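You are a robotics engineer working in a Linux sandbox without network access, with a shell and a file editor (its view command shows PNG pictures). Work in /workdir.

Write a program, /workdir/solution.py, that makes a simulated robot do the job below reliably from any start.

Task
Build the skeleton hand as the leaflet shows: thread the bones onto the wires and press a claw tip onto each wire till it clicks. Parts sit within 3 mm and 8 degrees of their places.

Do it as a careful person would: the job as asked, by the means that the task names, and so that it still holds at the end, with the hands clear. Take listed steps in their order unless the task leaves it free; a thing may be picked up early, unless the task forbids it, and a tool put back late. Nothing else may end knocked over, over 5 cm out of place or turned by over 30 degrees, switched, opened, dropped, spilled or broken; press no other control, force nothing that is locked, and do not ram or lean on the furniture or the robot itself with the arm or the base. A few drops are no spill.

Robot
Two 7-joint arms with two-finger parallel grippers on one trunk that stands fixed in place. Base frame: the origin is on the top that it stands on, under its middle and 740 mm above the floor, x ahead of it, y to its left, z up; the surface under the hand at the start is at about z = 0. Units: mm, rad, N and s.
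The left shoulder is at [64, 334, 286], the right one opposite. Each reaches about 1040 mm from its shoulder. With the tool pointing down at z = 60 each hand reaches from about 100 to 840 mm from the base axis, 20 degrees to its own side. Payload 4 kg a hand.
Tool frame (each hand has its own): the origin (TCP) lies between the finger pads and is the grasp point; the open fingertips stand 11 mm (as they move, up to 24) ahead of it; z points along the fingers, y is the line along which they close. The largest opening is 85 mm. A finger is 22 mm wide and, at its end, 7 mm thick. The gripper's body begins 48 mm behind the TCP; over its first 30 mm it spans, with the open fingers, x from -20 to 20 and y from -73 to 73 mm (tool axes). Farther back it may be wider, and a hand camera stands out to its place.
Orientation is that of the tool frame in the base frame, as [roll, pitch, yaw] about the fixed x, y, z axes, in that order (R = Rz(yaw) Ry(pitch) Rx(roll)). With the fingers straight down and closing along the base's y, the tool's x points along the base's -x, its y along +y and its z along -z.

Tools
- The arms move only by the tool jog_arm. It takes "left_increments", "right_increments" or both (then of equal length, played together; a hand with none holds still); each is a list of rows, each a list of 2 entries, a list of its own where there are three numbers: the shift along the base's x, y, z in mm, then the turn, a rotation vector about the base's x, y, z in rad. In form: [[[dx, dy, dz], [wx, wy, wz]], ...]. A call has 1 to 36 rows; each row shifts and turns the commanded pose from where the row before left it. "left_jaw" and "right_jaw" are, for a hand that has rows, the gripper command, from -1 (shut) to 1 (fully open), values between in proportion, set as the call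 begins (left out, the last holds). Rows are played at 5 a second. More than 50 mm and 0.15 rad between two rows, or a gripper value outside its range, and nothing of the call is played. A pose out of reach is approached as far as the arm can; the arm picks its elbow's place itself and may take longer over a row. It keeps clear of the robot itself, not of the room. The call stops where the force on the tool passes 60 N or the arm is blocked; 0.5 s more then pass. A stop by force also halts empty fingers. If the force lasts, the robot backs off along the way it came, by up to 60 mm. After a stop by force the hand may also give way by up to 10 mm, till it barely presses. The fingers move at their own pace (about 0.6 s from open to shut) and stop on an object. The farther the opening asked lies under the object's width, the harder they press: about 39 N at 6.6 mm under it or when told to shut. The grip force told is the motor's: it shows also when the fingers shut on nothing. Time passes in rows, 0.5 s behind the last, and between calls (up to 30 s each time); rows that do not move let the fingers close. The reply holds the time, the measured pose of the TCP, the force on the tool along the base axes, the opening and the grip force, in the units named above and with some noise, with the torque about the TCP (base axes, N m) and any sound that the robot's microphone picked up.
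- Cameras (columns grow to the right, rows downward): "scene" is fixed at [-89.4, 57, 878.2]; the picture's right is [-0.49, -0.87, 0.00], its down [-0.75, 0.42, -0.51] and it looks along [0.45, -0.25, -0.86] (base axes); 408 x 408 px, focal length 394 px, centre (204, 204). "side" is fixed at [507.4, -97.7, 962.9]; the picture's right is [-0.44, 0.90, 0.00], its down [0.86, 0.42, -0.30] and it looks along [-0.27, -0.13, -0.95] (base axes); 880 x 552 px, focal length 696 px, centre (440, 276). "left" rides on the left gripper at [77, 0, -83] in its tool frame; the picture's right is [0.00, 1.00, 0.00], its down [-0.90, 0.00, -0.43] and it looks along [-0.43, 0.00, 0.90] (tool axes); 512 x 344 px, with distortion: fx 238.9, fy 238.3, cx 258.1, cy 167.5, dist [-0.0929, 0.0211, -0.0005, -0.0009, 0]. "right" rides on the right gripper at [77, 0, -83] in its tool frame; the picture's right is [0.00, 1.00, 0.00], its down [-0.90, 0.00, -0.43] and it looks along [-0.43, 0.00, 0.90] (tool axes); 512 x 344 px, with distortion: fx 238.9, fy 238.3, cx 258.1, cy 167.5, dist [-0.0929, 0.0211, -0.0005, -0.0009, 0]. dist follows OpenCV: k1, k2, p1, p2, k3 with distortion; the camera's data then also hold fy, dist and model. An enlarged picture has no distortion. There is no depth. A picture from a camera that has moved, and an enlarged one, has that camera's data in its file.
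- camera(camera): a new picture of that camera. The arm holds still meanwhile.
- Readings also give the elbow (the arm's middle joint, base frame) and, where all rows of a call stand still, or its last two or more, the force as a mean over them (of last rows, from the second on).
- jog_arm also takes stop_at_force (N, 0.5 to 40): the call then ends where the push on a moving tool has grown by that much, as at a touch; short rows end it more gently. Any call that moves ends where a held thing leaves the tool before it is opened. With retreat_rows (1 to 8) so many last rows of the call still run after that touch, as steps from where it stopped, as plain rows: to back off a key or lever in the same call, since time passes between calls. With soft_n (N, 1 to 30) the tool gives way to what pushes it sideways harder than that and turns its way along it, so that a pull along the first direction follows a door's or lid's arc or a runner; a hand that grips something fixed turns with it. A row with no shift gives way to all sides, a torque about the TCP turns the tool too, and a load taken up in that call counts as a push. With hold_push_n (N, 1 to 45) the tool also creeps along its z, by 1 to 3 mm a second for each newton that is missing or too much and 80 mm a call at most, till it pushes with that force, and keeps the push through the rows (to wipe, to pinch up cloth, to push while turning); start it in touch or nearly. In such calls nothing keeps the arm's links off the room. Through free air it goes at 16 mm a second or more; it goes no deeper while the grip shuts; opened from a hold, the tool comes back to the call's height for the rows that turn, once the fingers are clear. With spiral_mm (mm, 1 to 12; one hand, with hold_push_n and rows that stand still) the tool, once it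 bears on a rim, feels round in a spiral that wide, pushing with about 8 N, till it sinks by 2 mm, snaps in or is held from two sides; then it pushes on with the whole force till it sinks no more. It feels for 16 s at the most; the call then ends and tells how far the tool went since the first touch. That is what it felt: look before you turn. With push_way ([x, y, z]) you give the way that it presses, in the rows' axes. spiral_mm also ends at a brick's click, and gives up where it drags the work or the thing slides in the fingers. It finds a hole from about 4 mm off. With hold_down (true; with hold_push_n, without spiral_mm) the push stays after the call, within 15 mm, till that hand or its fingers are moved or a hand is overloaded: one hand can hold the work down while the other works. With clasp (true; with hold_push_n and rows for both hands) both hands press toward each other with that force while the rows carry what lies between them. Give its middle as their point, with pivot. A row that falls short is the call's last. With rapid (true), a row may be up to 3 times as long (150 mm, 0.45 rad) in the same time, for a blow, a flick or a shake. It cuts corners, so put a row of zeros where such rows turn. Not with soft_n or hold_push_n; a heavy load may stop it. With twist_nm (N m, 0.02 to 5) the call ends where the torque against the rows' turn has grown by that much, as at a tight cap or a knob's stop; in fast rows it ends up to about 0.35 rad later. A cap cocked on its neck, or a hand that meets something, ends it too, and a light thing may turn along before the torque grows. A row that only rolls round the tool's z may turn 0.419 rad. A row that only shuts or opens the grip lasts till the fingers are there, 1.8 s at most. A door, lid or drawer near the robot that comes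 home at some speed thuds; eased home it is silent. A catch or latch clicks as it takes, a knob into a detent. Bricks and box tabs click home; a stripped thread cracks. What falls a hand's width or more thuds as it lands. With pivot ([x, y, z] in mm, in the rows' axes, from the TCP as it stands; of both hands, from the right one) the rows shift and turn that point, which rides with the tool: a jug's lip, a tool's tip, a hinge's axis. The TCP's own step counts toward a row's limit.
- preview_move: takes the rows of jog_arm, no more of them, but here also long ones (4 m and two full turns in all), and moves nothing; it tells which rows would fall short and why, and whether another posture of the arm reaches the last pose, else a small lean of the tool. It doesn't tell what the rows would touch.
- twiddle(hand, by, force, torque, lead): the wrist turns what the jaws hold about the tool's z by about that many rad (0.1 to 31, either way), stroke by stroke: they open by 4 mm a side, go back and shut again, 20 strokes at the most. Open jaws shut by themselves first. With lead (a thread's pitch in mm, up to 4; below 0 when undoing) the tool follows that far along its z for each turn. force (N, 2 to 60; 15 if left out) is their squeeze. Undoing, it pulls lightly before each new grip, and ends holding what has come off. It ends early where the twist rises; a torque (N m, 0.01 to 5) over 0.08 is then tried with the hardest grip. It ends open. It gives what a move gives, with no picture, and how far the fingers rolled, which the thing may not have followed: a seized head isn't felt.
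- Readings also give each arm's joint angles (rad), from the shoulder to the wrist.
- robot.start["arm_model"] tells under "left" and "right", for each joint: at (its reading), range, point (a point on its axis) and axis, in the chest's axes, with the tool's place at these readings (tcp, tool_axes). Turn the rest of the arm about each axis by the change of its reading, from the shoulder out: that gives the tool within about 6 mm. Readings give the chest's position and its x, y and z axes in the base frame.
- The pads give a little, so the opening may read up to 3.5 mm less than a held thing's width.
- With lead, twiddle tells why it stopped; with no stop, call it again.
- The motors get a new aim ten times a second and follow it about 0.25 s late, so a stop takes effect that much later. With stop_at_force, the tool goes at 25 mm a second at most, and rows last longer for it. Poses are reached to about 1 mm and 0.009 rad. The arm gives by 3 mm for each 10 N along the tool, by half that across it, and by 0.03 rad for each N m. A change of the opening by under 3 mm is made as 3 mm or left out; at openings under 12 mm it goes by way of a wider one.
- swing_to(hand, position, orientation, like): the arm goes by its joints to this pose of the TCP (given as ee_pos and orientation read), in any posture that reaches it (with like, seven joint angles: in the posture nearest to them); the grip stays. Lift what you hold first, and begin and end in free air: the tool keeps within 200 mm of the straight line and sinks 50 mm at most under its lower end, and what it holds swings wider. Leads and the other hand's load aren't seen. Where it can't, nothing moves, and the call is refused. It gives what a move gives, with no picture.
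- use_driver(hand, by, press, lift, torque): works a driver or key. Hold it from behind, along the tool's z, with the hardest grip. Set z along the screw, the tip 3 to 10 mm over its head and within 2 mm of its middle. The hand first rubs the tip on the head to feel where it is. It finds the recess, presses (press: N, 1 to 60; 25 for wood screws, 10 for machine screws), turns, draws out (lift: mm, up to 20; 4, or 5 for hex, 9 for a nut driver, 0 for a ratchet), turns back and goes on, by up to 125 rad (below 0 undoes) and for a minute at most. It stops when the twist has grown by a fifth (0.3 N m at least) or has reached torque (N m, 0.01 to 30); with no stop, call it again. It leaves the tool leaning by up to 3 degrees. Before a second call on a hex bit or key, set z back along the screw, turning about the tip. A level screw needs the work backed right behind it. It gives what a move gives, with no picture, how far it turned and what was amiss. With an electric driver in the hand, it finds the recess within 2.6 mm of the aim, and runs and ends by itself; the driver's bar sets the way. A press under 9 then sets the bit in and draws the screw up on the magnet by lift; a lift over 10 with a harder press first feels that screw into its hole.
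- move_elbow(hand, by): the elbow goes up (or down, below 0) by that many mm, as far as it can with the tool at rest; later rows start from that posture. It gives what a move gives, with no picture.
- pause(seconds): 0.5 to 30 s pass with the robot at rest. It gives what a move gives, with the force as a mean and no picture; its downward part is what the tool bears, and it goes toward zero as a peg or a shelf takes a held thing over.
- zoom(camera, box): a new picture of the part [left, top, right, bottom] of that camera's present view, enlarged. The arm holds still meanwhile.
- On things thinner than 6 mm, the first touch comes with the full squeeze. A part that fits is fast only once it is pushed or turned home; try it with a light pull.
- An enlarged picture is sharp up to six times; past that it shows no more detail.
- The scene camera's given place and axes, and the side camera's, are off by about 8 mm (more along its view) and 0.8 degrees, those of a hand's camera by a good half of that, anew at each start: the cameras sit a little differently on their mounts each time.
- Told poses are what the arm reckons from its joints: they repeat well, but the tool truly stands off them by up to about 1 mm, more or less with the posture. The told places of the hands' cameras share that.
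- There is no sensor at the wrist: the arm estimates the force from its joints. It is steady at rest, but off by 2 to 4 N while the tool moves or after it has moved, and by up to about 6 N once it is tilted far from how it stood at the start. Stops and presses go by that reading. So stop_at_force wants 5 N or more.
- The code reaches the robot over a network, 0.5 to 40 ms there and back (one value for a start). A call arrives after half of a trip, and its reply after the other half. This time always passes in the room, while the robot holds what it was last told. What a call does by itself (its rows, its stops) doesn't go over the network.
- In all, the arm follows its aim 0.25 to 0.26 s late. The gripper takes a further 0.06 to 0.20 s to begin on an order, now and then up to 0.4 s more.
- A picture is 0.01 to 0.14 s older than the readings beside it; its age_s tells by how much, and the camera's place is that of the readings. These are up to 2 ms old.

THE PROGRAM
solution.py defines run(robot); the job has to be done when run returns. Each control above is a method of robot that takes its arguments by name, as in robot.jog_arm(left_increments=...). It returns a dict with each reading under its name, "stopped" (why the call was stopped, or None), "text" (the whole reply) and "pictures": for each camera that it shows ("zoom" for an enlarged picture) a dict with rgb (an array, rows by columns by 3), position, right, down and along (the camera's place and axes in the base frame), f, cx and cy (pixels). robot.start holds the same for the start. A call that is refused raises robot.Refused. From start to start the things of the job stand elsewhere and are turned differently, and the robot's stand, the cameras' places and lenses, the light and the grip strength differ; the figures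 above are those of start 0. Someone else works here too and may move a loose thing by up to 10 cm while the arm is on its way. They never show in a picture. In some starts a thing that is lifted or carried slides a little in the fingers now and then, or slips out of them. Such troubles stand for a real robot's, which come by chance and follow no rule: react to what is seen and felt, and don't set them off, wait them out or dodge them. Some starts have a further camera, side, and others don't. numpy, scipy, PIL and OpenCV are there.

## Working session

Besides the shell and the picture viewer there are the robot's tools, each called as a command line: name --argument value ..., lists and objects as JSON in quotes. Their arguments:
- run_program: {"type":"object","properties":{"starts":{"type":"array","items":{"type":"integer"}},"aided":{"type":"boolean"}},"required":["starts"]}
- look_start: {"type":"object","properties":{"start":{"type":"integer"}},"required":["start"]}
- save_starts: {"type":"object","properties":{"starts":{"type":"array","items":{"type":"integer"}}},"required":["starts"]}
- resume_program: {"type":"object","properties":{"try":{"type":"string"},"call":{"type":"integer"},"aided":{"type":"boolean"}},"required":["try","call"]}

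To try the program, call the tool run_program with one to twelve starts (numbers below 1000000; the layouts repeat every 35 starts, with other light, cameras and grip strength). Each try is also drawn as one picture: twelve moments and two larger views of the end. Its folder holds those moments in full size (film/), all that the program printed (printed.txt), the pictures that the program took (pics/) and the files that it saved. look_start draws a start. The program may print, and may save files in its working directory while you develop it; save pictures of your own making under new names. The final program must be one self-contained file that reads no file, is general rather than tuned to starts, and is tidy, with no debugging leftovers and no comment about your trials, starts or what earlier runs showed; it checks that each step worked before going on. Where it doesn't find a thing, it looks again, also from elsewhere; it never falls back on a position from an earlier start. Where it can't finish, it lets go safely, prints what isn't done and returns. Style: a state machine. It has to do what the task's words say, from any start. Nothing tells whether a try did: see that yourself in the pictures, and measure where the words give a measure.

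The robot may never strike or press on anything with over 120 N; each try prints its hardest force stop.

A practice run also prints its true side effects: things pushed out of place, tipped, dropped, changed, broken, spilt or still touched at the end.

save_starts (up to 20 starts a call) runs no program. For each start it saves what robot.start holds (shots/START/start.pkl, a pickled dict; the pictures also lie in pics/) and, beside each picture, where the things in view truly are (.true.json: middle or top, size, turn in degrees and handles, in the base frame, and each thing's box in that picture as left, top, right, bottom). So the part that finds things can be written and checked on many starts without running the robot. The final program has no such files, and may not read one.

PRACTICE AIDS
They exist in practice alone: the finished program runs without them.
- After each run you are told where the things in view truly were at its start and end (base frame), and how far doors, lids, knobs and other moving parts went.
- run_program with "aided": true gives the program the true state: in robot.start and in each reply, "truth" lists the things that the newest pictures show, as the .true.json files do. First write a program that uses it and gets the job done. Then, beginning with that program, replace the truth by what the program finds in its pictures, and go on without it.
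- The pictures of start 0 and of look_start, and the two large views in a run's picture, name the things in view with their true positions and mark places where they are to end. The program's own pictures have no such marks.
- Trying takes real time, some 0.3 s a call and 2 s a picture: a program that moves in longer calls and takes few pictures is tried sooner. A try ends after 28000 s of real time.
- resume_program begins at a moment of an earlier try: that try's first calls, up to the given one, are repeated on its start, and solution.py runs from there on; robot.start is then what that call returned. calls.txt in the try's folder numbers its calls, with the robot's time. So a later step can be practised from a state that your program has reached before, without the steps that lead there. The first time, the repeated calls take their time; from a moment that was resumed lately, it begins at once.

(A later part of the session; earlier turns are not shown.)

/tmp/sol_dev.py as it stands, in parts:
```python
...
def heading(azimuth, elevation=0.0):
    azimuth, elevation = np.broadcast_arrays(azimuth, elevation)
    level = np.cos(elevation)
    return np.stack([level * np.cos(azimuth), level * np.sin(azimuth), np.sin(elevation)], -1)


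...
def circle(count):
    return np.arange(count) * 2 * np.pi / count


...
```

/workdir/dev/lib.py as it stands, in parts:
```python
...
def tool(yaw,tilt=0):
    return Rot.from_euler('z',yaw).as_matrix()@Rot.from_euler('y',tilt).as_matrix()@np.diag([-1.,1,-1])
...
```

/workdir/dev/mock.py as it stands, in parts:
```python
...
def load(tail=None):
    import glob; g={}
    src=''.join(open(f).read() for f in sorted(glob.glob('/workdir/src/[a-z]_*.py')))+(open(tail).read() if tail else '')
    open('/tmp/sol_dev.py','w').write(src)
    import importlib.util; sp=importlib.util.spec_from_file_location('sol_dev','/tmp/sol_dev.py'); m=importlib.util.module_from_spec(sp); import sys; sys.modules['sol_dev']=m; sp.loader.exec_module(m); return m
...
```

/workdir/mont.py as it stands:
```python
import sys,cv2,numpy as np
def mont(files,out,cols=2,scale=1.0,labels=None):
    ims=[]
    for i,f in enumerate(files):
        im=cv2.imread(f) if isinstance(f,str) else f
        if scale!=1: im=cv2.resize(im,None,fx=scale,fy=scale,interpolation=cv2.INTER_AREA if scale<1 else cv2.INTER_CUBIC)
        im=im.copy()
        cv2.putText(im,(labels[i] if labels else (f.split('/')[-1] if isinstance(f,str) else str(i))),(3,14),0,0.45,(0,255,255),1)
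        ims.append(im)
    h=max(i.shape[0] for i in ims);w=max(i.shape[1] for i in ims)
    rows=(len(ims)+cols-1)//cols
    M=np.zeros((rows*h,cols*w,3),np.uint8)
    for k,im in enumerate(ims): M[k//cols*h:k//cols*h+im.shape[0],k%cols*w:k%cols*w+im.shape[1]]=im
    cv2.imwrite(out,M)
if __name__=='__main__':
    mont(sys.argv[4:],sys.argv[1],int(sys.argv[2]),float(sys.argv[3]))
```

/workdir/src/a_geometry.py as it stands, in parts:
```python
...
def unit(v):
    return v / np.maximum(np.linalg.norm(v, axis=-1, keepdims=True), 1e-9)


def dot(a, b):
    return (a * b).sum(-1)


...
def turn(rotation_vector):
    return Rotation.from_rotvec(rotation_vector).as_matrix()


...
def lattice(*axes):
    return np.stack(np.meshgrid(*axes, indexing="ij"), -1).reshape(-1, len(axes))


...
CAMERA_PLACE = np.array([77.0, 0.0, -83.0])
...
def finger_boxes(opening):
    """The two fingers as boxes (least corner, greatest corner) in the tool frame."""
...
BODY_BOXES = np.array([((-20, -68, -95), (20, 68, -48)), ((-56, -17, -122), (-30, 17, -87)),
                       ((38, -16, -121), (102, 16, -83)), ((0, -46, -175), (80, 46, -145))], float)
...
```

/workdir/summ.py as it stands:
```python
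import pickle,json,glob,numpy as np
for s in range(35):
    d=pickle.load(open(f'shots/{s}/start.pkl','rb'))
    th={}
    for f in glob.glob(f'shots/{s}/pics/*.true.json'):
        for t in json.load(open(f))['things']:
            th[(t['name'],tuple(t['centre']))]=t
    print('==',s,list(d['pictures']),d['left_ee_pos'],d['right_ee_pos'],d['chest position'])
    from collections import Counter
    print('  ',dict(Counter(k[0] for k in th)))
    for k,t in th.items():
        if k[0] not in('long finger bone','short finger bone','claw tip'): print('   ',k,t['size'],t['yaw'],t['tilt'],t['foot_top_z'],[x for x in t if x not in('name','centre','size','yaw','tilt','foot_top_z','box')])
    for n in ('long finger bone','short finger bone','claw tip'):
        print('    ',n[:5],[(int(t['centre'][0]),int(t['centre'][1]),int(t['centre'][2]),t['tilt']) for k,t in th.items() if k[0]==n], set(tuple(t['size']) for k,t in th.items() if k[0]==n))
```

View /workdir/start0/pics/000_side.png

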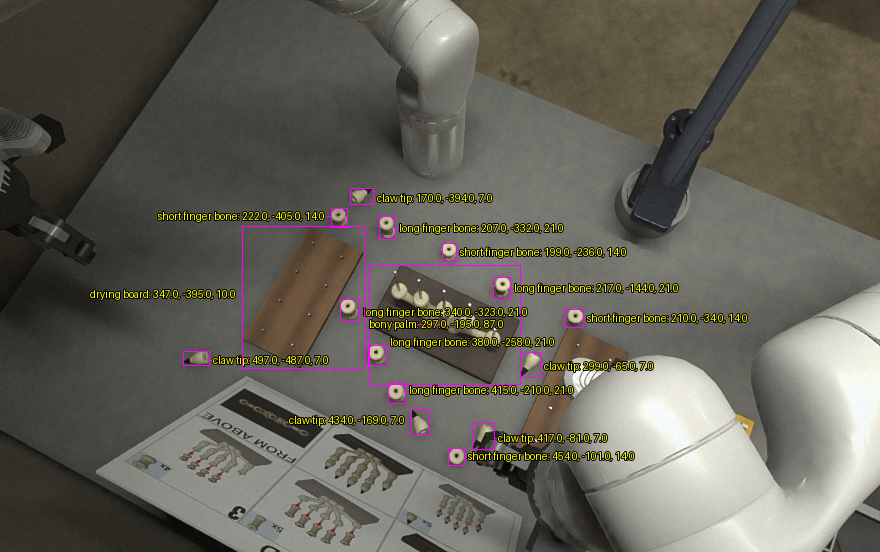

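```bash
cd /workdir; python summ.py | head -60; ls v pics; cat dev/lib.py; python -c "
import json;print(json.load(open('shots/0/pics/000_scene.true.json'))['things'][:3])"
```

```text
== 0 ['scene', 'right', 'left', 'side'] [459.6, -12.4, 360.4] [453.2, -600.5, 255.6] [0.0, 0.0, 285.6]
   {'bony palm': 1, 'long finger bone': 5, 'short finger bone': 4, 'claw tip': 5, 'drying board': 1}
    ('bony palm', (297.0, -195.0, 87.0)) [190.0, 100.0, 173.0] -90.0 0 [0.0, 173.0] []
    ('drying board', (347.0, -395.0, 10.0)) [92.0, 190.0, 20.0] -90.0 0 [0.0, 20.0] []
     long  [(217, -144, 21, 0), (207, -332, 21, 0), (415, -210, 21, 0), (340, -323, 21, 0), (380, -258, 21, 0)] {(21.0, 21.0, 42.0)}
     short [(210, -34, 14, 0), (199, -236, 14, 0), (454, -101, 14, 0), (222, -405, 14, 0)] {(21.0, 21.0, 27.0)}
     claw  [(417, -81, 7, 106), (434, -169, 7, 106), (299, -65, 7, 107), (497, -487, 7, 106), (170, -394, 7, 106)] {(19.0, 19.0, 36.0)}
== 1 ['scene', 'right', 'left', 'side'] [459.5, 19.0, 360.1] [432.7, -453.5, 355.8] [-0.2, 0.0, 285.8]
   {'bony palm': 1, 'long finger bone': 5, 'short finger bone': 4, 'claw tip': 5, 'leaflet': 1}
    ('bony palm', (297.0, -195.0, 87.0)) [190.0, 100.0, 173.0] -90.0 0 [0.0, 173.0] []
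    ('leaflet', (579.0, -308.0, 133.0)) [420.0, 193.0, 265.0] -89.0 0 [0.0, 265.0] []
     long  [(133, 47, 10, 90), (228, -318, 21, 0), (220, -11, 10, 90), (441, -270, 21, 0), (401, -328, 21, 0)] {(21.0, 21.0, 42.0)}
     short [(202, -173, 14, 0), (215, -478, 14, 0), (179, -76, 14, 0), (385, -284, 14, 0)] {(21.0, 21.0, 27.0)}
     claw  [(183, -280, 7, 106), (289, -493, 7, 106), (406, -14, 19, 106), (190, -237, 7, 106), (269, -342, 12, 79)] {(19.0, 19.0, 36.0)}
== 2 ['scene', 'right', 'left', 'side'] [536.8, -81.0, 297.7] [415.2, -468.9, 312.2] [0.1, -0.1, 285.7]
   {'bony palm': 1, 'long finger bone': 5, 'short finger bone': 4, 'claw tip': 5, 'leaflet': 1}
    ('bony palm', (186.0, -237.0, 87.0)) [190.0, 100.0, 173.0] -93.0 0 [0.0, 173.0] []
    ('leaflet', (581.0, -200.0, 133.0)) [420.0, 193.0, 265.0] -90.0 0 [0.0, 265.0] []
     long  [(327, -87, 21, 0), (444, -323, 21, 0), (239, -34, 33, 0), (274, -480, 21, 0), (421, -197, 21, 0)] {(21.0, 21.0, 42.0)}
     short [(150, 56, 14, 0), (380, -499, 14, 0), (427, -71, 14, 0), (455, -478, 14, 0)] {(21.0, 21.0, 27.0)}
     claw  [(390, -104, 7, 106), (368, -242, 7, 106), (367, -332, 7, 106), (219, -423, 7, 106), (243, -343, 7, 106)] {(19.0, 19.0, 36.0)}
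== 3 ['scene', 'right', 'left', 'side'] [424.5, 176.7, 320.4] [500.4, -212.4, 292.5] [-0.1, -0.2, 285.7]
   {'bony palm': 1, 'long finger bone': 5, 'short finger bone': 4, 'claw tip': 5, 'leaflet': 1}
    ('bony palm', (297.0, -95.0, 87.0)) [190.0, 100.0, 173.0] -90.0 0 [0.0, 173.0] []
    ('leaflet', (581.0, -100.0, 133.0)) [420.0, 193.0, 265.0] -90.0 0 [0.0, 265.0] []
     long  [(381, -58, 21, 0), (416, -382, 21, 0), (349, 149, 33, 0), (454, -58, 21, 0), (463, -284, 13, 86)] {(21.0, 21.0, 42.0)}
     short [(234, 118, 14, 0), (348, -222, 14, 0), (433, -2, 14, 0), (199, -77, 14, 0)] {(21.0, 21.0, 27.0)}
     claw  [(202, -163, 7, 106), (361, -392, 7, 106), (212, -6, 7, 106), (222, -337, 7, 106), (236, -250, 7, 106)] {(19.0, 19.0, 36.0)}
== 4 ['scene', 'right', 'left', 'side'] [436.9, 142.1, 278.4] [472.7, -268.7, 294.8] [-0.0, 0.1, 285.7]
   {'bony palm': 1, 'long finger bone': 5, 'short finger bone': 4, 'claw tip': 5, 'leaflet': 1}
    ('bony palm', (220.0, -27.0, 87.0)) [190.0, 100.0, 173.0] -84.0 0 [0.0, 173.0] []
    ('leaflet', (531.0, -50.0, 133.0)) [420.0, 193.0, 265.0] -90.0 0 [0.0, 265.0] []
     long  [(423, 213, 21, 0), (362, -109, 21, 0), (342, -168, 21, 0), (358, -367, 21, 0), (257, -332, 21, 0)] {(21.0, 21.0, 42.0)}
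     short [(129, 88, 14, 0), (367, -47, 14, 0), (404, 101, 14, 0), (313, -335, 14, 0)] {(21.0, 21.0, 27.0)}
     claw  [(148, 186, 7, 106), (394, -331, 7, 106), (370, 248, 7, 106), (187, -348, 7, 106), (157, -243, 7, 107)] {(19.0, 19.0, 36.0)}
== 5 ['scene', 'right', 'left', 'side'] [439.2, 136.0, 285.8] [456.7, -295.0, 325.5] [0.0, -0.0, 285.7]
   {'bony palm': 1, 'long finger bone': 5, 'short finger bone': 4, 'claw tip': 5, 'pin cap': 1}
    ('bony palm', (296.0, -158.0, 87.0)) [190.0, 100.0, 173.0] 91.0 0 [0.0, 173.0] []
    ('pin cap', (410.0, 168.0, 7.0)) [14.0, 14.0, 13.0] -98.0 0 [0.0, 13.0] []
     long  [(548, 134, 21, 0), (281, -370, 21, 0), (161, 95, 21, 0), (442, -211, 21, 0), (343, -405, 21, 0)] {(21.0, 21.0, 42.0)}
     short [(235, 103, 14, 0), (472, -85, 14, 0), (402, -19, 14, 0), (479, -427, 14, 0)] {(21.0, 21.0, 27.0)}
     claw  [(504, -152, 7, 106), (425, -119, 7, 106), (466, 136, 7, 106), (419, -258, 7, 106), (470, -262, 7, 106)] {(19.0, 19.0, 36.0)}
== 6 ['scene', 'right', 'left', 'side'] [538.6, 76.7, 297.2] [426.6, -413.6, 260.1] [-0.1, -0.1, 285.8]
   {'bony palm': 1, 'long finger bone': 5, 'short finger bone': 4, 'claw tip': 5, 'drying board': 1}
    ('bony palm', (361.0, -114.0, 87.0)) [190.0, 100.0, 173.0] 88.0 0 [0.0, 173.0] []
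    ('drying board', (307.0, -325.0, 10.0)) [92.0, 190.0, 20.0] -88.0 0 [0.0, 20.0] []
     long  [(505, -33, 21, 0), (227, -168, 21, 0), (522, 151, 21, 0), (259, -412, 21, 0), (451, -232, 21, 0)] {(21.0, 21.0, 42.0)}
     short [(473, -120, 14, 0), (499, -227, 14, 0), (474, 51, 26, 0), (410, -409, 14, 0)] {(21.0, 21.0, 27.0)}
     claw  [(244, -232, 7, 106), (322, -316, 19, 107), (233, -51, 7, 106), (325, -420, 7, 106), (221, -104, 7, 106)] {(19.0, 19.0, 36.0)}
== 7 ['scene', 'right', 'left', 'side'] [459.9, 0.1, 359.7] [473.2, -450.9, 293.7] [-0.1, 0.1, 285.9]
   {'bony palm': 1, 'long finger bone': 5, 'short finger bone': 4, 'claw tip': 5, 'drying board': 1}
    ('bony palm', (297.0, -195.0, 87.0)) [190.0, 100.0, 173.0] -90.0 0 [0.0, 173.0] []
    ('drying board', (348.0, -413.0, 10.0)) [92.0, 190.0, 20.0] -83.0 0 [0.0, 20.0] []
     long  [(426, 122, 21, 0), (457, -286, 21, 0), (357, -69, 21, 0), (462, -386, 10, 90), (479, -467, 21, 0)] {(21.0, 21.0, 42.0)}
     short [(316, -14, 26, 0), (210, -352, 14, 0), (412, -123, 14, 0), (179, -220, 14, 0)] {(21.0, 21.0, 27.0)}
     claw  [(245, -49, 7, 107), (303, -320, 7, 106), (242, 80, 7, 106), (407, -218, 7, 106), (348, -454, 19, 107)] {(19.0, 19.0, 36.0)}
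== 8 ['scene', 'right', 'left', 'side'] [447.9, 104.3, 276.5] [364.4, -280.4, 344.2] [-0.2, -0.1, 285.7]
   {'bony palm': 1, 'long finger bone': 5, 'short finger bone': 4, 'claw tip': 5, 'pin cap': 1}
    ('bony palm', (227.0, -178.0, 87.0)) [190.0, 100.0, 173.0] 35.0 0 [0.0, 173.0] []
    ('pin cap', (419.0, 162.0, 7.0)) [14.0, 14.0, 13.0] -90.0 0 [0.0, 13.0] []
pics:

v:
a.png
b.png
import numpy as np, os, time, sys, pickle
from scipy.spatial.transform import Rotation as Rot
def pose(r,h): return np.array(r[h+'_ee_pos'],float), Rot.from_euler('xyz',r[h+'_orientation']).as_matrix()
def tool(yaw,tilt=0):
    return Rot.from_euler('z',yaw).as_matrix()@Rot.from_euler('y',tilt).as_matrix()@np.diag([-1.,1,-1])
CAM=np.array([77.,0,-83])
class B:
    def __init__(s,robot):
        s.r=robot; s.last=robot.start; s.log=[]
        s.cmd={h:pose(s.last,h) for h in('left','right')}
    def rows(s,h,p,Rm,step=45):
        p0,R0=s.cmd[h]
        d=np.array(p,float)-p0; w=Rot.from_matrix(Rm@R0.T).as_rotvec()
        n=max(1,int(np.ceil(max(np.linalg.norm(d)/step,np.linalg.norm(w)/0.14))))
        return [[list(d/n),list(w/n)]]*n
    def move(s,h,p,Rm=None,step=45,jaw=None,**kw):
        if Rm is None: Rm=s.cmd[h][1]
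        rows=s.rows(h,p,Rm,step)
        t=time.time()
        if jaw is not None: kw[h+'_jaw']=jaw
        s.last=s.r.jog_arm(**{h+'_increments':rows},**kw)
        s.cmd[h]=(np.array(p,float),Rm)
        pp,RR=pose(s.last,h)
        if np.linalg.norm(pp-p)>4 or s.last['stopped']: s.cmd[h]=(pp,RR)
        print(h,np.round(p,1),'->',s.last[h+'_ee_pos'],'dR %.3f'%Rot.from_matrix(RR@Rm.T).magnitude(),s.last['stopped'],'F',s.last[h+'_wrist_force'],'w',s.last[h+'_gripper_width'],s.last[h+'_grip_force'],'q',s.last[h+'_joint angles'],'t',s.last['time'],round(time.time()-t,1),s.extra())
        return s.last
    def extra(s):
        return [l for l in s.last['text'].split('\n') if not l.startswith(('left','right','time','chest','truth'))]
    def jaw(s,h,w,n=4):
        s.last=s.r.jog_arm(**{h+'_increments':[[[0,0,0],[0,0,0]]]*n,h+'_jaw':float(np.clip(w/42.5-1,-1,1))})
        print('jaw',w,s.last[h+'_gripper_width'],s.last[h+'_grip_force'],s.last[h+'_wrist_force'],s.last['time'],s.extra())
    def pic(s,c,tag=''):
        r=s.r.camera(camera=c); p=r['pictures'][c]; s.keep(r,p,tag,c); return p
    def keep(s,r,p,tag,c):
        s.log.append(dict(tag=tag,cam=c,pic=p,state={k:v for k,v in s.last.items() if k not in('pictures','text')},reply={k:v for k,v in r.items() if k not in('pictures','text')}))
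    def zoomat(s,c,X,size,tag=''):
        import cv2
        if c in('left','right'):
            p,R=pose(s.last,c); P=s.r.start['pictures'][c]
            Rc=R@np.array([[0,1,0],[-.903,0,-.43],[-.43,0,.903]]).T; o=p+R@CAM
        else:
            P=s.r.start['pictures'][c]; Rc=np.array([P['right'],P['down'],P['along']]).T; o=P['position']
        x=Rc.T@(np.array(X)-o); u=x[:2]/x[2]; 
        if 'dist' in P: r2=u@u; u=u*(1+P['dist'][0]*r2+P['dist'][1]*r2*r2)
        u=u*P['f']+[P['cx'],P['cy']]; H,W=P['rgb'].shape[:2]; hh=min(size/x[2]*P['f']/2,H/2); hw=hh*W/H
        u=np.clip(u,[hw,hh],[W-hw,H-hh])
        r=s.r.zoom(camera=c,box=[float(u[0]-hw),float(u[1]-hh),float(u[0]+hw),float(u[1]+hh)]); p=r['pictures']['zoom']; s.keep(r,p,tag,c); return p
    def save(s): pickle.dump(s.log,open('log.pkl','wb'))
RC=np.array([[0,1,0],[-.903,0,-.43],[-.43,0,.903]]).T
def lookat(X,yaw,tilt,dist,up=0.0):
    R=tool(yaw,tilt); Rc=R@RC
    d=Rc@np.array([0,-up,1.]); d/=np.linalg.norm(d)
    return np.array(X)-dist*d-R@CAM,R
from kin import Chain
def swing(b,h,p,R,verbose=True):
    ch=Chain(b.r.start,h); q0=np.array(b.last[h+'_joint angles']); sg=1 if h=='left' else -1
    seeds=[q0]+[np.r_[np.arctan2(p[1]-330*sg,p[0]-60)*-1,0.4,0,1.4,0,1.3,a] for a in(-2,0,2)]
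    q,e=ch.ik(np.array(p,float),R,seeds); c=np.abs(q-q0).sum(1)*.2+np.abs(q[:,2])+1e3*e; k=np.argmin(c); q=q[k]
    t=time.time(); t0=b.last['time']
    try: b.last=b.r.swing_to(hand=h,position=[float(v) for v in p],orientation=[float(v) for v in Rot.from_matrix(R).as_euler('xyz')],like=[float(v) for v in q])
    except b.r.Refused as ex: print('REFUSED',p,q.round(2),e[k],ex); return False
    pp,RR=pose(b.last,h); b.cmd[h]=(np.array(p,float),R); qa=np.array(b.last[h+'_joint angles']); x,M,_,_=ch.fk(qa)
    if verbose: print('swing',h,np.round(p),'err',(pp-p).round(1),'%.3f'%Rot.from_matrix(RR@R.T).magnitude(),'dq %.2f'%np.abs(q-q0).max(),'qerr %.3f'%np.abs(qa-q).max(),'fk',(x[0]-pp).round(1),'%.4f'%Rot.from_matrix(RR@M[0].T).magnitude(),'ik %.4f'%e[k],'dt %.1f'%(b.last['time']-t0),round(time.time()-t,1),b.last['stopped'],b.extra())
    return True
def tiles(b,h,tag):
    b.pic(h,tag+' full')
    for box in ([0,0,256,172],[256,0,512,172],[0,150,256,322],[256,150,512,322],[128,70,384,242]):
        r=b.r.zoom(camera=h,box=box); b.keep(r,r['pictures']['zoom'],tag,h)
[{'name': 'bony palm', 'centre': [297.0, -195.0, 87.0], 'size': [190.0, 100.0, 173.0], 'yaw': -90.0, 'tilt': 0, 'foot_top_z': [0.0, 173.0], 'box': [170, 178, 256, 257]}, {'name': 'long finger bone', 'centre': [217.0, -144.0, 21.0], 'size': [21.0, 21.0, 42.0], 'yaw': -39.0, 'tilt': 0, 'foot_top_z': [0.0, 42.0], 'box': [207, 249, 216, 264]}, {'name': 'long finger bone', 'centre': [207.0, -332.0, 21.0], 'size': [21.0, 21.0, 42.0], 'yaw': 56.0, 'tilt': 0, 'foot_top_z': [0.0, 42.0], 'box': [275, 217, 286, 232]}]Traceback (most recent call last):
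  File "/workdir/summ.py", line 14, in <module>
    print('    ',n[:5],[(int(t['centre'][0]),int(t['centre'][1]),int(t['centre'][2]),t['tilt']) for k,t in th.items() if k[0]==n], set(tuple(t['size']) for k,t in th.items() if k[0]==n))
    ~~~~~^^^^^^^^^^^^^^^^^^^^^^^^^^^^^^^^^^^^^^^^^^^^^^^^^^^^^^^^^^^^^^^^^^^^^^^^^^^^^^^^^^^^^^^^^^^^^^^^^^^^^^^^^^^^^^^^^^^^^^^^^^^^^^^^^^^^^^^^^^^^^^^^^^^^^^^^^^^^^^^^^^^^^^^^^^^^^^^^^
BrokenPipeError: [Errno 32] Broken pipe
```

```bash
cd /workdir; python - <<'E'
import pickle,numpy as np,cv2,sys
sys.path.insert(0,'dev')
from mont import mont
d=pickle.load(open('runs/016_start21/log.pkl','rb'))
print(len(d['log']),[ (e['hand'],len(e['pics'])) for e in d['log']])
p=d['log'][0]['pics'][0]; print({k:(v if k!='rgb' else v.shape) for k,v in p.items()})
p=d['log'][0]['pics'][3]; print({k:(v if k!='rgb' else v.shape) for k,v in p.items()})
print(d['log'][0]['state'])
print({k:(v if k!='rgb' else v.shape) for k,v in d['start']['pictures']['right'].items()})
ims=[]
for i in (0,3): ims+=[p['rgb'][:,:,::-1] for p in d['log'][i]['pics']]
mont(ims,'v/a.png',2,1)
E
```

```text
20 [('right', 4), ('right', 4), ('right', 4), ('right', 4), ('right', 4), ('right', 4), ('right', 4), ('right', 4), ('right', 1), ('right', 1), ('left', 4), ('left', 4), ('left', 4), ('left', 4), ('left', 4), ('left', 4), ('left', 4), ('left', 4), ('left', 1), ('left', 1)]
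{'position': array([ 368.9, -316. ,  447. ]), 'right': array([-0.946 , -0.3241, -0.0029]), 'down': array([-0.3154,  0.9184,  0.239 ]), 'along': array([-0.0749,  0.227 , -0.9711]), 'f': 431.0, 'cx': 515.7, 'cy': 335.9, 'age_s': 0.132, 'rgb': (346, 512, 3)}
{'position': array([ 368.9, -315.9,  447.1]), 'right': array([-0.9457, -0.3248, -0.0027]), 'down': array([-0.3161,  0.9182,  0.239 ]), 'along': array([-0.0752,  0.2268, -0.9711]), 'f': 426.6, 'cx': 4.0, 'cy': -8.2, 'age_s': 0.103, 'rgb': (346, 512, 3)}
{'stopped': None, 'time': 18.4, 'left_ee_pos': [386.4, 664.1, 1077.7], 'left_orientation': [-0.002, -1.199, -2.337], 'left_wrist_force': [-1.9, 0.3, -1.0], 'left_wrist_torque': [-0.25, -0.12, -0.07], 'left_gripper_width': 19.9, 'left_grip_force': 0.0, 'left_joint angles': [-0.993, 0.007, -0.201, 0.599, 0.017, 0.595, -0.009], 'left_elbow': [56.0, 334.1, 707.1], 'right_ee_pos': [349.8, -260.6, 349.8], 'right_orientation': [-3.136, -0.204, -1.241], 'right_wrist_force': [1.1, 2.1, -0.2], 'right_wrist_torque': [-0.34, 0.3, 0.0], 'right_gripper_width': 20.4, 'right_grip_force': 0.1, 'right_joint angles': [0.236, -0.024, -0.199, 1.765, 0.201, 1.421, -1.707], 'right_elbow': [49.9, -338.0, 706.1], "right joints allow a turn about the tool's z of": [1.222, -4.712], 'chest position': [-0.1, 0.0, 285.7], 'chest axes': [[1.0, 0.0, 0.0], [0.0, 1.0, 0.0], [0.0, 0.0, 1.0]]}
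{'position': array([ 366.2, -125.2,  390.4]), 'right': array([-1.e-04,  1.e+00,  7.e-04]), 'down': array([ 9.033e-01, -2.000e-04,  4.290e-01]), 'along': array([ 4.290e-01,  7.000e-04, -9.033e-01]), 'f': 238.9, 'cx': 258.1, 'cy': 167.5, 'fy': 238.3, 'dist': array([-0.0929,  0.0211, -0.0005, -0.0009,  0.    ]), 'model': 'radial', 'age_s': 0.125, 'rgb': (344, 512, 3)}
```

View /workdir/v/a.png

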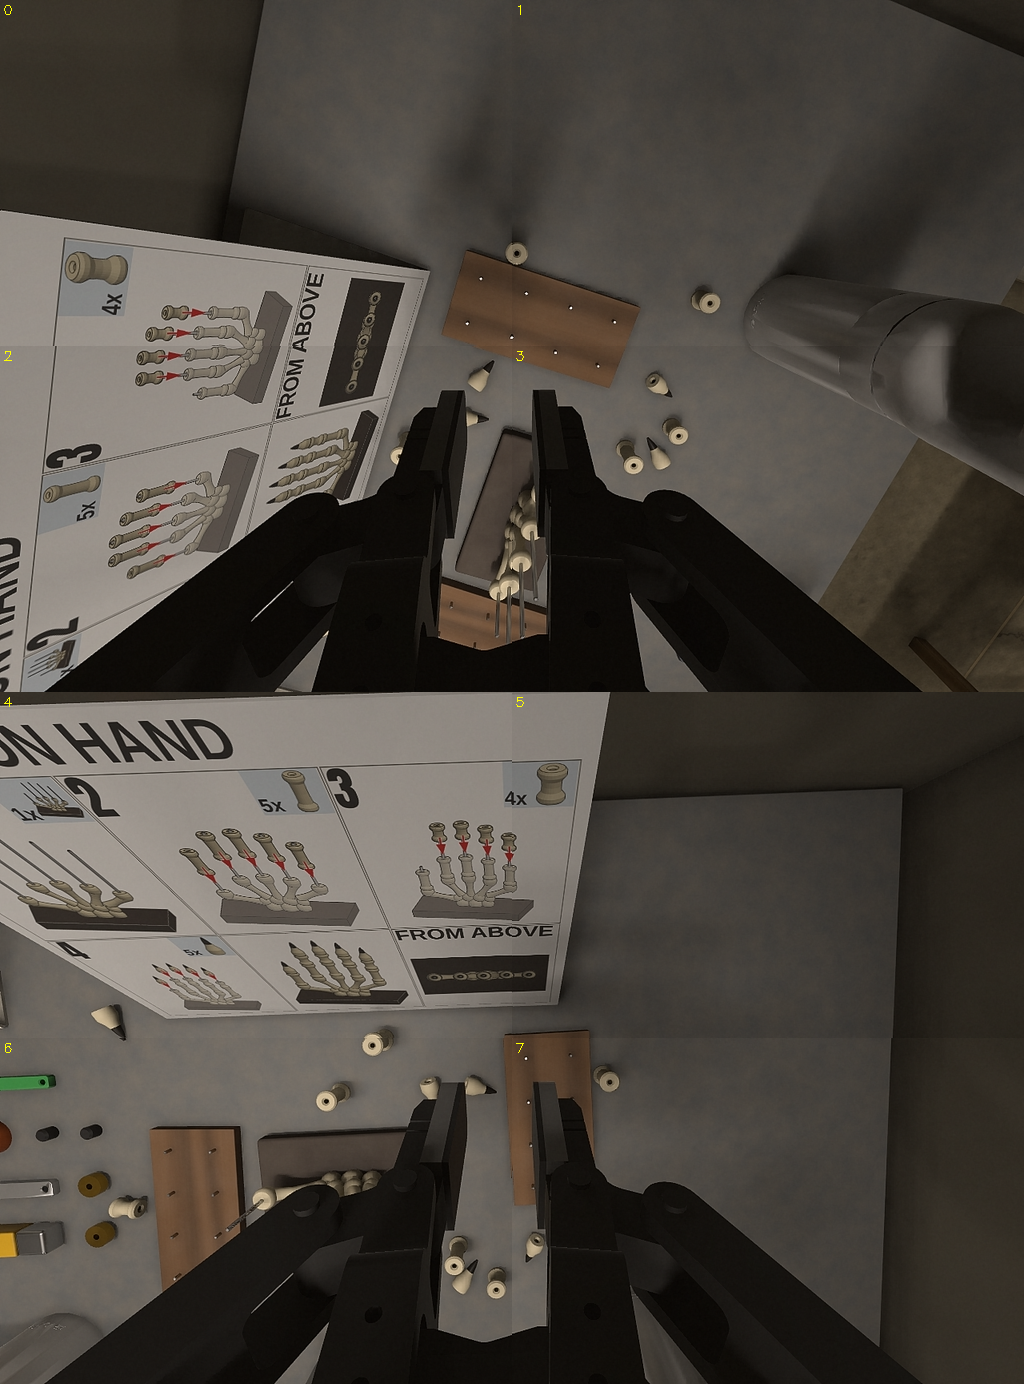

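```bash
cd /workdir; cat > src/d_pictures.py <<'E'


# ------------------------------------------------------------------ pictures

CAMERA_AXES = unit(np.array([[0, 1, 0], [-0.903, 0, -0.43], [-0.43, 0, 0.903]])).T
CORNERS = lattice([0, 1], [0, 1], [0, 1])


def tints(rgb):
    """Brightness, redness and yellowness of pixels, all as logarithms."""
    red, green, blue = np.log(np.moveaxis(rgb, -1, 0) + np.float32(2))
    return np.stack([(red + 2 * green + blue) / 4, red - green, green - blue], -1)


def ramp(value, zero, one):
    return np.clip((value - zero) / (one - zero), 0, 1)


def ivory(tint):
    red, yellow = tint[..., 1], tint[..., 2]
    return ramp(yellow - red, 0.06, 0.13) * ramp(red, 0.24, 0.16) * ramp(yellow, 0.6, 0.45) * ramp(yellow, 0.08, 0.16)


class Eye:
    """A hand's camera: how it truly sits on its mount, and the tint that it gives to the bench top."""

    def __init__(self, picture):
        self.size = np.array(picture["rgb"].shape[1::-1])
        self.focal, self.centre = picture["f"], np.array([picture["cx"], picture["cy"]])
        self.distortion = picture["dist"][:2]
        self.mount, self.bench = np.zeros(6), np.zeros(3, np.float32)

    def box(self, tcp, tool, point, width):
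        """The part of the picture to enlarge so that it shows `width` round a point."""
        local = (point - tcp - tool @ CAMERA_PLACE) @ tool @ CAMERA_AXES
        slope = local[:2] / local[2]
        stretch = 1 + self.distortion @ (slope @ slope) ** np.array([1, 2])
        half = self.size / 2 * np.clip(width / local[2] * self.focal / self.size[1], 1 / 6, 0.7)
        middle = np.clip(self.centre + self.focal * stretch * slope, half, self.size - half)
        return np.r_[middle - half, middle + half].round().tolist()


class View:
    """An enlarged picture, with the pose of the hand that took it."""

    def __init__(self, eye, picture, tcp, tool, opening):
        self.eye, self.tcp, self.tool, self.opening = eye, tcp, tool, opening
        self.rgb = np.ascontiguousarray(picture["rgb"])
        self.size = np.array(self.rgb.shape[1::-1])
        self.focal, self.centre = picture["f"], np.array([picture["cx"], picture["cy"]]) - 0.5
        self.told_origin = np.array(picture["position"], float)
        self.told_axes = Rotation.from_matrix(np.array([picture[k] for k in ("right", "down", "along")]).T).as_matrix()
        self.align()

    def align(self):
        self.origin = self.told_origin + self.told_axes @ self.eye.mount[:3]
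        self.axes = self.told_axes @ turn(self.eye.mount[3:] / 500)
        self.free = np.ones(self.size[::-1], np.uint8)
        boxes = np.vstack([finger_boxes(self.opening), BODY_BOXES[:1]])
        for corners in self.tcp + boxes[:, CORNERS, [0, 1, 2]] @ self.tool.T:
            cv2.fillConvexPoly(self.free, cv2.convexHull(self.project(corners).round().astype(np.int32)), 0)

    def project(self, points):
        local = (points - self.origin) @ self.axes
        return self.centre + self.focal * local[..., :2] / np.maximum(local[..., 2:], 5)

    def scale(self, point):
        """Pixels to the mm at a point."""
        return self.focal / max((point - self.origin) @ self.axes[:, 2], 5)

    def index(self, pixels):
        column, row = np.moveaxis(np.clip(pixels + 0.5, 0, self.size - 1).astype(int), -1, 0)
        return row, column

    def shows(self, pixels):
        return ((pixels > 1) & (pixels < self.size - 2)).all(-1) & (self.free[self.index(pixels)] > 0)

    def tints(self, pixels):
        """The tints, relative to the bench top, on a two-dimensional array of pixel places."""
        rgb = cv2.remap(self.rgb, pixels.astype(np.float32), None, cv2.INTER_LINEAR, borderMode=cv2.BORDER_REPLICATE)
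        return tints(rgb) - self.eye.bench


def crossing(origins, rays):
    """For pairs of rays: by how many mrad they miss each other, where they pass, and how far out that is."""
    normal = np.cross(rays[0], rays[1])
    sine = np.maximum(np.linalg.norm(normal, axis=-1), 1e-6)
    base = origins[1] - origins[0]
    reach = np.array([dot(np.cross(base, ray), normal) for ray in rays[::-1]]) / sine ** 2
    miss = 2000 * dot(base, normal) / sine / np.maximum(abs(reach).sum(0), 1)
    return miss, origins[0] + rays[0] * reach[0, :, None], np.where(sine > 0.08, reach.min(0), 0)


def calibrate(eye, groups):
    """Finds a camera's mount and tint from groups of views, one group to a pose; gives the points that they share."""
    views = [view for group in groups for view in group]
    colours = np.vstack([tints(view.rgb[::6, ::6][view.free[::6, ::6] > 0]) for view in views])
    bench = np.median(colours, axis=0)
    for _ in range(5):
        bench = np.median(colours[(abs(colours - bench) < (0.7, 0.05, 0.05)).all(1)], axis=0)
    eye.bench = bench.astype(np.float32)

    sift, marks = cv2.SIFT_create(contrastThreshold=0.02), []
    for group in groups:
        found = []
        for view in group:
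            grey = cv2.cvtColor(view.rgb, cv2.COLOR_RGB2GRAY)
            spots, looks = sift.detectAndCompute(cv2.convertScaleAbs(grey, alpha=120 / np.exp(bench[0])), view.free)
            if spots:
                slopes = (np.array([spot.pt for spot in spots]) - 0.25 - view.centre) / view.focal
                found.append(np.c_[unit(np.c_[slopes, np.ones(len(spots))]),
                                   np.tile(np.r_[view.told_origin, view.told_axes.ravel()], (len(spots), 1)), looks])
        marks += [np.vstack(found)] if found else []

    def cross(mount, pairs):
        axes = pairs[..., 6:15].reshape(2, -1, 3, 3)
        rays = pairs[..., :3] @ turn(mount[3:] / 500).T
        return crossing(pairs[..., 3:6] + axes @ mount[:3], np.einsum("pnij,pnj->pni", axes, rays))

    pairs, weights = [], []
    for first, second in itertools.combinations(marks, 2):
        matches = cv2.BFMatcher().knnMatch(first[:, 15:].astype(np.float32), second[:, 15:].astype(np.float32), k=2)
        both = np.array([(m[0].queryIdx, m[0].trainIdx) for m in matches
                         if len(m) == 2 and m[0].distance < 0.75 * m[1].distance], int).reshape(-1, 2)
        pair = np.array([first[both[:, 0], :15], second[both[:, 1], :15]])
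        miss, points, reach = cross(np.zeros(6), pair)
        good = (abs(miss) < 35) & (reach > 80) & (reach < 900) & (points[:, 2] > -25) & (points[:, 2] < 280)
        pairs.append(pair[:, good])
        weights += [min(1, 40 / max(good.sum(), 1)) ** 0.5] * good.sum()
    pairs, mount = np.concatenate(pairs, 1), np.zeros(6)
    for tolerance in np.repeat([10, 3.3, 1.6], 3):
        trust = 0.3 * np.array(weights) / np.hypot(1, cross(mount, pairs)[0] / tolerance)
        mount = least_squares(lambda m: np.r_[trust * cross(m, pairs)[0], m / 4], mount).x
    eye.mount = mount
    for view in views:
        view.align()
    miss, points, _ = cross(mount, pairs)
    return points[abs(miss) < 3.3]
E
sed -i 's/^import cv2$/import itertools\n\nimport cv2/' src/a_geometry.py
cat > dev/data.py <<'E'
import pickle,numpy as np,json,glob,os,sys,cv2,time
sys.path.insert(0,'/workdir/dev'); sys.path.insert(0,'/workdir')
from mock import load
from mont import mont
from scipy.spatial.transform import Rotation
STARTS=[0,1,2,7,8,9,10,12,21,25,27,29]
def survey(m,s,run='016'):
    d=pickle.load(open(f'/workdir/runs/{run}_start{s}/log.pkl','rb'))
    eyes={h:m.Eye(d['start']['pictures'][h]) for h in m.HANDS}; groups={h:[] for h in m.HANDS}; fing={h:[] for h in m.HANDS}
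    for e in d['log']:
        h=e['hand']; st=e['state']; p=np.array(st[h+'_ee_pos']); R=Rotation.from_euler('xyz',st[h+'_orientation']).as_matrix()
        (fing if e.get('finger') else groups)[h].append([m.View(eyes[h],q,p,R,st[h+'_gripper_width']) for q in e['pics']])
    f=f'/tmp/cal_{run}_{s}.pkl'
    if not os.path.exists(f):
        pts=[m.calibrate(eyes[h],groups[h]) for h in m.HANDS]
        pickle.dump((pts,{h:(eyes[h].mount,eyes[h].bench) for h in m.HANDS}),open(f,'wb'))
    pts,c=pickle.load(open(f,'rb'))
    for h in m.HANDS:
        eyes[h].mount,eyes[h].bench=c[h]
        for g in groups[h]+fing[h]:
            for v in g: v.align()
    return d['start'],eyes,groups,fing,np.vstack(pts)
def truth(s):
    th={}
    for f in glob.glob(f'/workdir/shots/{s%35}/pics/*.true.json'):
        for t in json.load(open(f))['things']: th[(t['name'],tuple(t['centre']))]=t
    return list(th.values())
E
cat > t.py <<'E'
from dev.data import *
m=load()
ims=[]
for s in STARTS:
    t=time.time(); st,eyes,groups,fing,pts=survey(m,s)
    print(s,'%.1fs'%(time.time()-t),len(pts),[(e.mount.round(1),e.bench.round(2)) for e in eyes.values()])
    if s in(21,9):
      for v in groups['right'][3][2:]+groups['left'][2][2:]:
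        iv=m.ivory(m.tints(v.rgb)-v.eye.bench); im=v.rgb[:,:,::-1].copy(); im[v.free==0,0]+=50; im[...,2]=np.maximum(im[...,2],iv*255); ims.append(im)
mont(ims,'v/a.png',2,1)
E
python t.py
```

```text
0 5.8s 3966 [(array([ 4.7, -2. , -0.6,  3.5,  4.8, -2.3]), array([4.74, 0.  , 0.06], dtype=float32)), (array([-3. , -0.4, 10.6, -0.5,  0.4,  1.7]), array([4.89, 0.04, 0.08], dtype=float32))]
1 6.3s 4125 [(array([ 0.1,  1.4, -0.3, -1.4,  2.4, -3.9]), array([4.54, 0.02, 0.03], dtype=float32)), (array([ 2. , -6.8,  4.8,  0.8, -1.2, -2.5]), array([4.67, 0.04, 0.06], dtype=float32))]
2 7.1s 5256 [(array([ 2.5,  1.3, 10.9,  1.1,  4. , -1.5]), array([ 4.62, -0.03,  0.  ], dtype=float32)), (array([-2.3, -1.1, -1. , -1.1, -2.2,  2. ]), array([ 4.61,  0.01, -0.02], dtype=float32))]
7 6.5s 4636 [(array([-1. , -2.5, -0.1, -5.9,  4.8,  0.4]), array([4.76, 0.04, 0.06], dtype=float32)), (array([ 3.5,  0.1,  9.4, -1.2, -0.2,  0.7]), array([4.77, 0.02, 0.04], dtype=float32))]
8 8.2s 5543 [(array([ 6. ,  0.3,  4. , -1.5, -2.5,  1.7]), array([ 4.57, -0.01,  0.03], dtype=float32)), (array([ 2.4,  0.4,  4.1, -1.1,  4.8,  0.4]), array([ 4.7 , -0.01,  0.01], dtype=float32))]
9 6.1s 5254 [(array([ 1.7,  4.6,  4. ,  0.5,  2. , -0.1]), array([4.68, 0.05, 0.08], dtype=float32)), (array([ 3.2, -2.6,  5.7, -0.1,  0.3,  0.8]), array([4.81, 0.02, 0.07], dtype=float32))]
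10 6.2s 3817 [(array([-5.3,  1.5,  3. ,  0.4, -0.5,  1.9]), array([4.68, 0.01, 0.08], dtype=float32)), (array([ 1.4,  0.9, -7.4,  2.1,  0.2, -1.1]), array([4.89, 0.06, 0.1 ], dtype=float32))]
12 4.8s 4158 [(array([-7.3, -2.1, -6.1, -3.4,  4.8, -1. ]), array([ 4.65, -0.03,  0.01], dtype=float32)), (array([ 2.5,  1. ,  1.8, -2. ,  3.4,  4.3]), array([4.72, 0.  , 0.03], dtype=float32))]
21 4.5s 3257 [(array([ 3.6, -0.3, -4.3,  3.3,  3.9, -0.3]), array([4.57, 0.05, 0.07], dtype=float32)), (array([-0.5, -2.1,  2.3, -0.4,  2.8, -2.6]), array([4.69, 0.06, 0.07], dtype=float32))]
25 5.0s 4169 [(array([0.9, 1.4, 3.3, 2.7, 2.3, 0.4]), array([ 4.6 , -0.02,  0.03], dtype=float32)), (array([-1. ,  1.1,  2.2, -4.3, -1.2, -1.1]), array([ 4.8 , -0.02,  0.02], dtype=float32))]
27 4.6s 2592 [(array([ 3. , -1.6,  6.6,  1.3, -0.7, -0.7]), array([4.58, 0.04, 0.08], dtype=float32)), (array([ 1.7, -3.8, -3.8,  3.1, -1.7, -3.3]), array([4.81, 0.02, 0.08], dtype=float32))]
29 5.1s 3850 [(array([-2.4,  0.2, -6.4,  0.6,  0.5, -1.7]), array([4.67, 0.05, 0.07], dtype=float32)), (array([-2.1,  3.2, -1.3,  3.2,  1.9, -5.1]), array([4.61, 0.  , 0.03], dtype=float32))]
```

View /workdir/v/a.png

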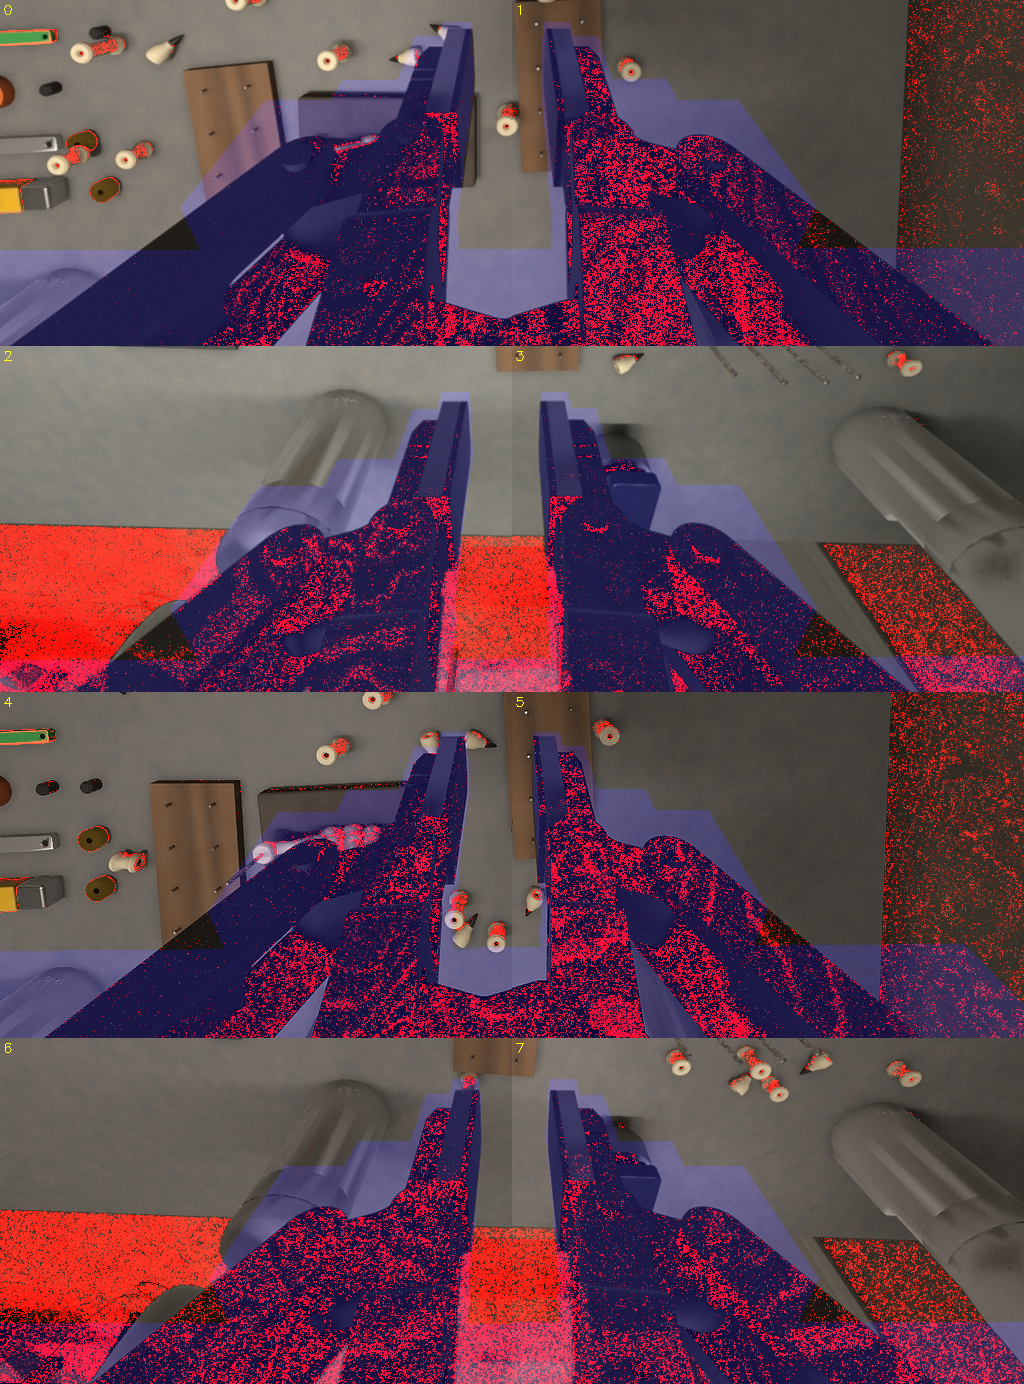

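```bash
cd /workdir; cat > t.py <<'E'
from dev.data import *
m=load()
S={k:[] for k in('top','side','table','wood','base')}
for s in STARTS:
    st,eyes,groups,fing,pts=survey(m,s); T=truth(s); V=[v for h in groups for g in groups[h] for v in g]
    loc={k:[] for k in S}
    for t in T:
        c=np.array(t['centre'])
        for v in V:
            def add(k,P):
                u=v.project(P); ok=v.shows(u)
                if ok.any(): loc[k].append(v.tints(u[ok][None])[0])
            if 'bone' in t['name'] and t['tilt']==0:
                h=t['size'][2]; add('top',c+[0,0,h/2]+6.5*m.heading(m.circle(12)))
                d=m.unit((v.origin-c)*[1,1,0]); 
                if np.linalg.norm((v.origin-c)[:2])>.5*v.origin[2]: add('side',c+7*d+np.outer(np.linspace(-.4,.1,5)*h,m.UP))
                add('table',c*[1,1,0]+25*m.heading(m.circle(8)))
            if t['name']=='drying board': add('wood',c*[1,1,0]+[0,0,12]+30*m.heading(m.circle(8)))
            if t['name']=='bony palm':
                a=np.radians(t['yaw']); add('base',c*[1,1,0]+[0,0,14]+np.array([x*m.heading(a)+y*m.heading(a+np.pi/2) for x in(-70,-30,30,70) for y in(-38,38)]))
    print(s,end=' ')
    for k in S:
        if loc[k]: x=np.vstack(loc[k]); S[k].append(x); print(k,np.median(x,0).round(2),end=' ')
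    print()
for k in S:
    x=np.vstack(S[k]); print(k)
    for lo in np.arange(-1.6,1,.2):
        y=x[(x[:,0]>lo)&(x[:,0]<lo+.2)]
        if len(y)>30: print('  L%.1f n%d'%(lo,len(y)),'a',np.percentile(y[:,1],[10,50,90]).round(2),'b',np.percentile(y[:,2],[10,50,90]).round(2),'b-a',np.percentile(y[:,2]-y[:,1],[10,50,90]).round(2))
E
python t.py
```

```text
0 top [0.48 0.05 0.14] side [-0.32  0.06  0.17] table [-0.08  0.01  0.01] wood [-0.47  0.24  0.24] base [-0.53  0.09  0.07] 
1 top [0.43 0.05 0.14] side [-0.27  0.06  0.17] table [-0.09  0.    0.01] base [-0.49  0.09  0.07] 
2 top [0.51 0.05 0.13] side [-0.27  0.07  0.17] table [-0.07  0.01  0.  ] base [-0.5   0.09  0.07] 
7 top [0.51 0.05 0.13] side [-0.26  0.07  0.17] table [-0.08  0.    0.  ] wood [-0.45  0.24  0.25] base [-0.52  0.09  0.06] 
8 top [0.5  0.05 0.13] side [-0.23  0.07  0.18] table [-0.05  0.01  0.01] base [-0.46  0.09  0.07] 
9 top [0.53 0.05 0.14] side [-0.37  0.06  0.18] table [-0.04  0.    0.01] base [-0.44  0.09  0.07] 
10 top [0.55 0.05 0.13] side [-0.35  0.07  0.18] table [0.03 0.   0.01] wood [-0.29  0.23  0.23] base [-0.39  0.09  0.07] 
12 top [0.54 0.05 0.14] side [-0.22  0.06  0.16] table [0.01 0.   0.  ] base [-0.38  0.09  0.07] 
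21 top [0.47 0.05 0.14] side [-0.51  0.07  0.19] table [-0.07  0.    0.01] base [-0.43  0.09  0.07] 
25 top [0.56 0.05 0.14] side [-0.28  0.06  0.17] table [ 0.02 -0.   -0.  ] wood [-0.46  0.23  0.25] base [-0.51  0.09  0.06] 
27 top [0.6  0.05 0.13] side [-0.45  0.07  0.2 ] table [0.03 0.01 0.01] base [-0.4   0.09  0.07] 
29 top [0.55 0.05 0.13] side [-0.28  0.06  0.17] table [0.01 0.   0.  ] base [-0.54  0.09  0.07] 
top
  L-0.2 n93 a [0.04 0.06 0.07] b [0.11 0.15 0.17] b-a [0.07 0.09 0.12]
  L-0.0 n314 a [0.04 0.05 0.07] b [0.12 0.15 0.16] b-a [0.07 0.09 0.11]
  L0.2 n2019 a [0.04 0.05 0.06] b [0.13 0.14 0.15] b-a [0.07 0.09 0.1 ]
  L0.4 n5160 a [0.04 0.05 0.06] b [0.12 0.14 0.15] b-a [0.07 0.08 0.1 ]
  L0.6 n3266 a [0.04 0.05 0.06] b [0.12 0.13 0.14] b-a [0.07 0.08 0.1 ]
  L0.8 n45 a [-0.01 -0.01  0.01] b [0.09 0.11 0.13] b-a [0.1  0.12 0.14]
side
  L-1.0 n55 a [0.07 0.1  0.14] b [0.2  0.24 0.28] b-a [0.09 0.14 0.19]
  L-0.8 n209 a [0.06 0.09 0.12] b [0.19 0.22 0.26] b-a [0.1  0.13 0.17]
  L-0.6 n494 a [0.05 0.07 0.1 ] b [0.17 0.19 0.23] b-a [0.09 0.12 0.16]
  L-0.4 n605 a [0.05 0.07 0.09] b [0.15 0.18 0.2 ] b-a [0.08 0.11 0.13]
  L-0.2 n375 a [0.05 0.06 0.07] b [0.14 0.16 0.18] b-a [0.08 0.1  0.12]
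  L-0.0 n317 a [0.04 0.05 0.07] b [0.13 0.14 0.16] b-a [0.07 0.09 0.11]
  L0.2 n78 a [0.05 0.05 0.06] b [0.12 0.14 0.15] b-a [0.07 0.09 0.1 ]
table
  L-0.8 n93 a [0.01 0.2  0.26] b [0.01 0.22 0.29] b-a [-0.03  0.02  0.07]
  L-0.6 n316 a [-0.    0.09  0.25] b [0.   0.15 0.26] b-a [-0.03  0.    0.04]
  L-0.4 n1119 a [-0.01  0.01  0.23] b [-0.01  0.01  0.23] b-a [-0.02  0.    0.03]
  L-0.2 n2723 a [-0.01  0.    0.02] b [-0.01  0.    0.03] b-a [-0.02  0.    0.02]
  L-0.0 n2673 a [-0.01  0.    0.01] b [-0.01 -0.    0.02] b-a [-0.02  0.    0.02]
  L0.2 n409 a [-0.01  0.01  0.06] b [-0.01  0.01  0.15] b-a [-0.02  0.01  0.09]
  L0.4 n184 a [0.04 0.05 0.06] b [0.1  0.13 0.15] b-a [0.07 0.08 0.1 ]
  L0.6 n103 a [0.03 0.05 0.06] b [0.11 0.13 0.14] b-a [0.06 0.08 0.1 ]
wood
  L-0.6 n89 a [0.21 0.24 0.26] b [0.19 0.24 0.27] b-a [-0.03  0.    0.02]
  L-0.4 n78 a [0.22 0.24 0.26] b [0.21 0.25 0.28] b-a [-0.02  0.01  0.03]
base
  L-0.8 n141 a [0.08 0.1  0.12] b [0.05 0.07 0.1 ] b-a [-0.06 -0.03  0.01]
  L-0.6 n532 a [0.07 0.09 0.11] b [0.05 0.07 0.09] b-a [-0.05 -0.03  0.01]
  L-0.4 n246 a [0.07 0.09 0.1 ] b [0.05 0.07 0.08] b-a [-0.05 -0.02  0.01]
```

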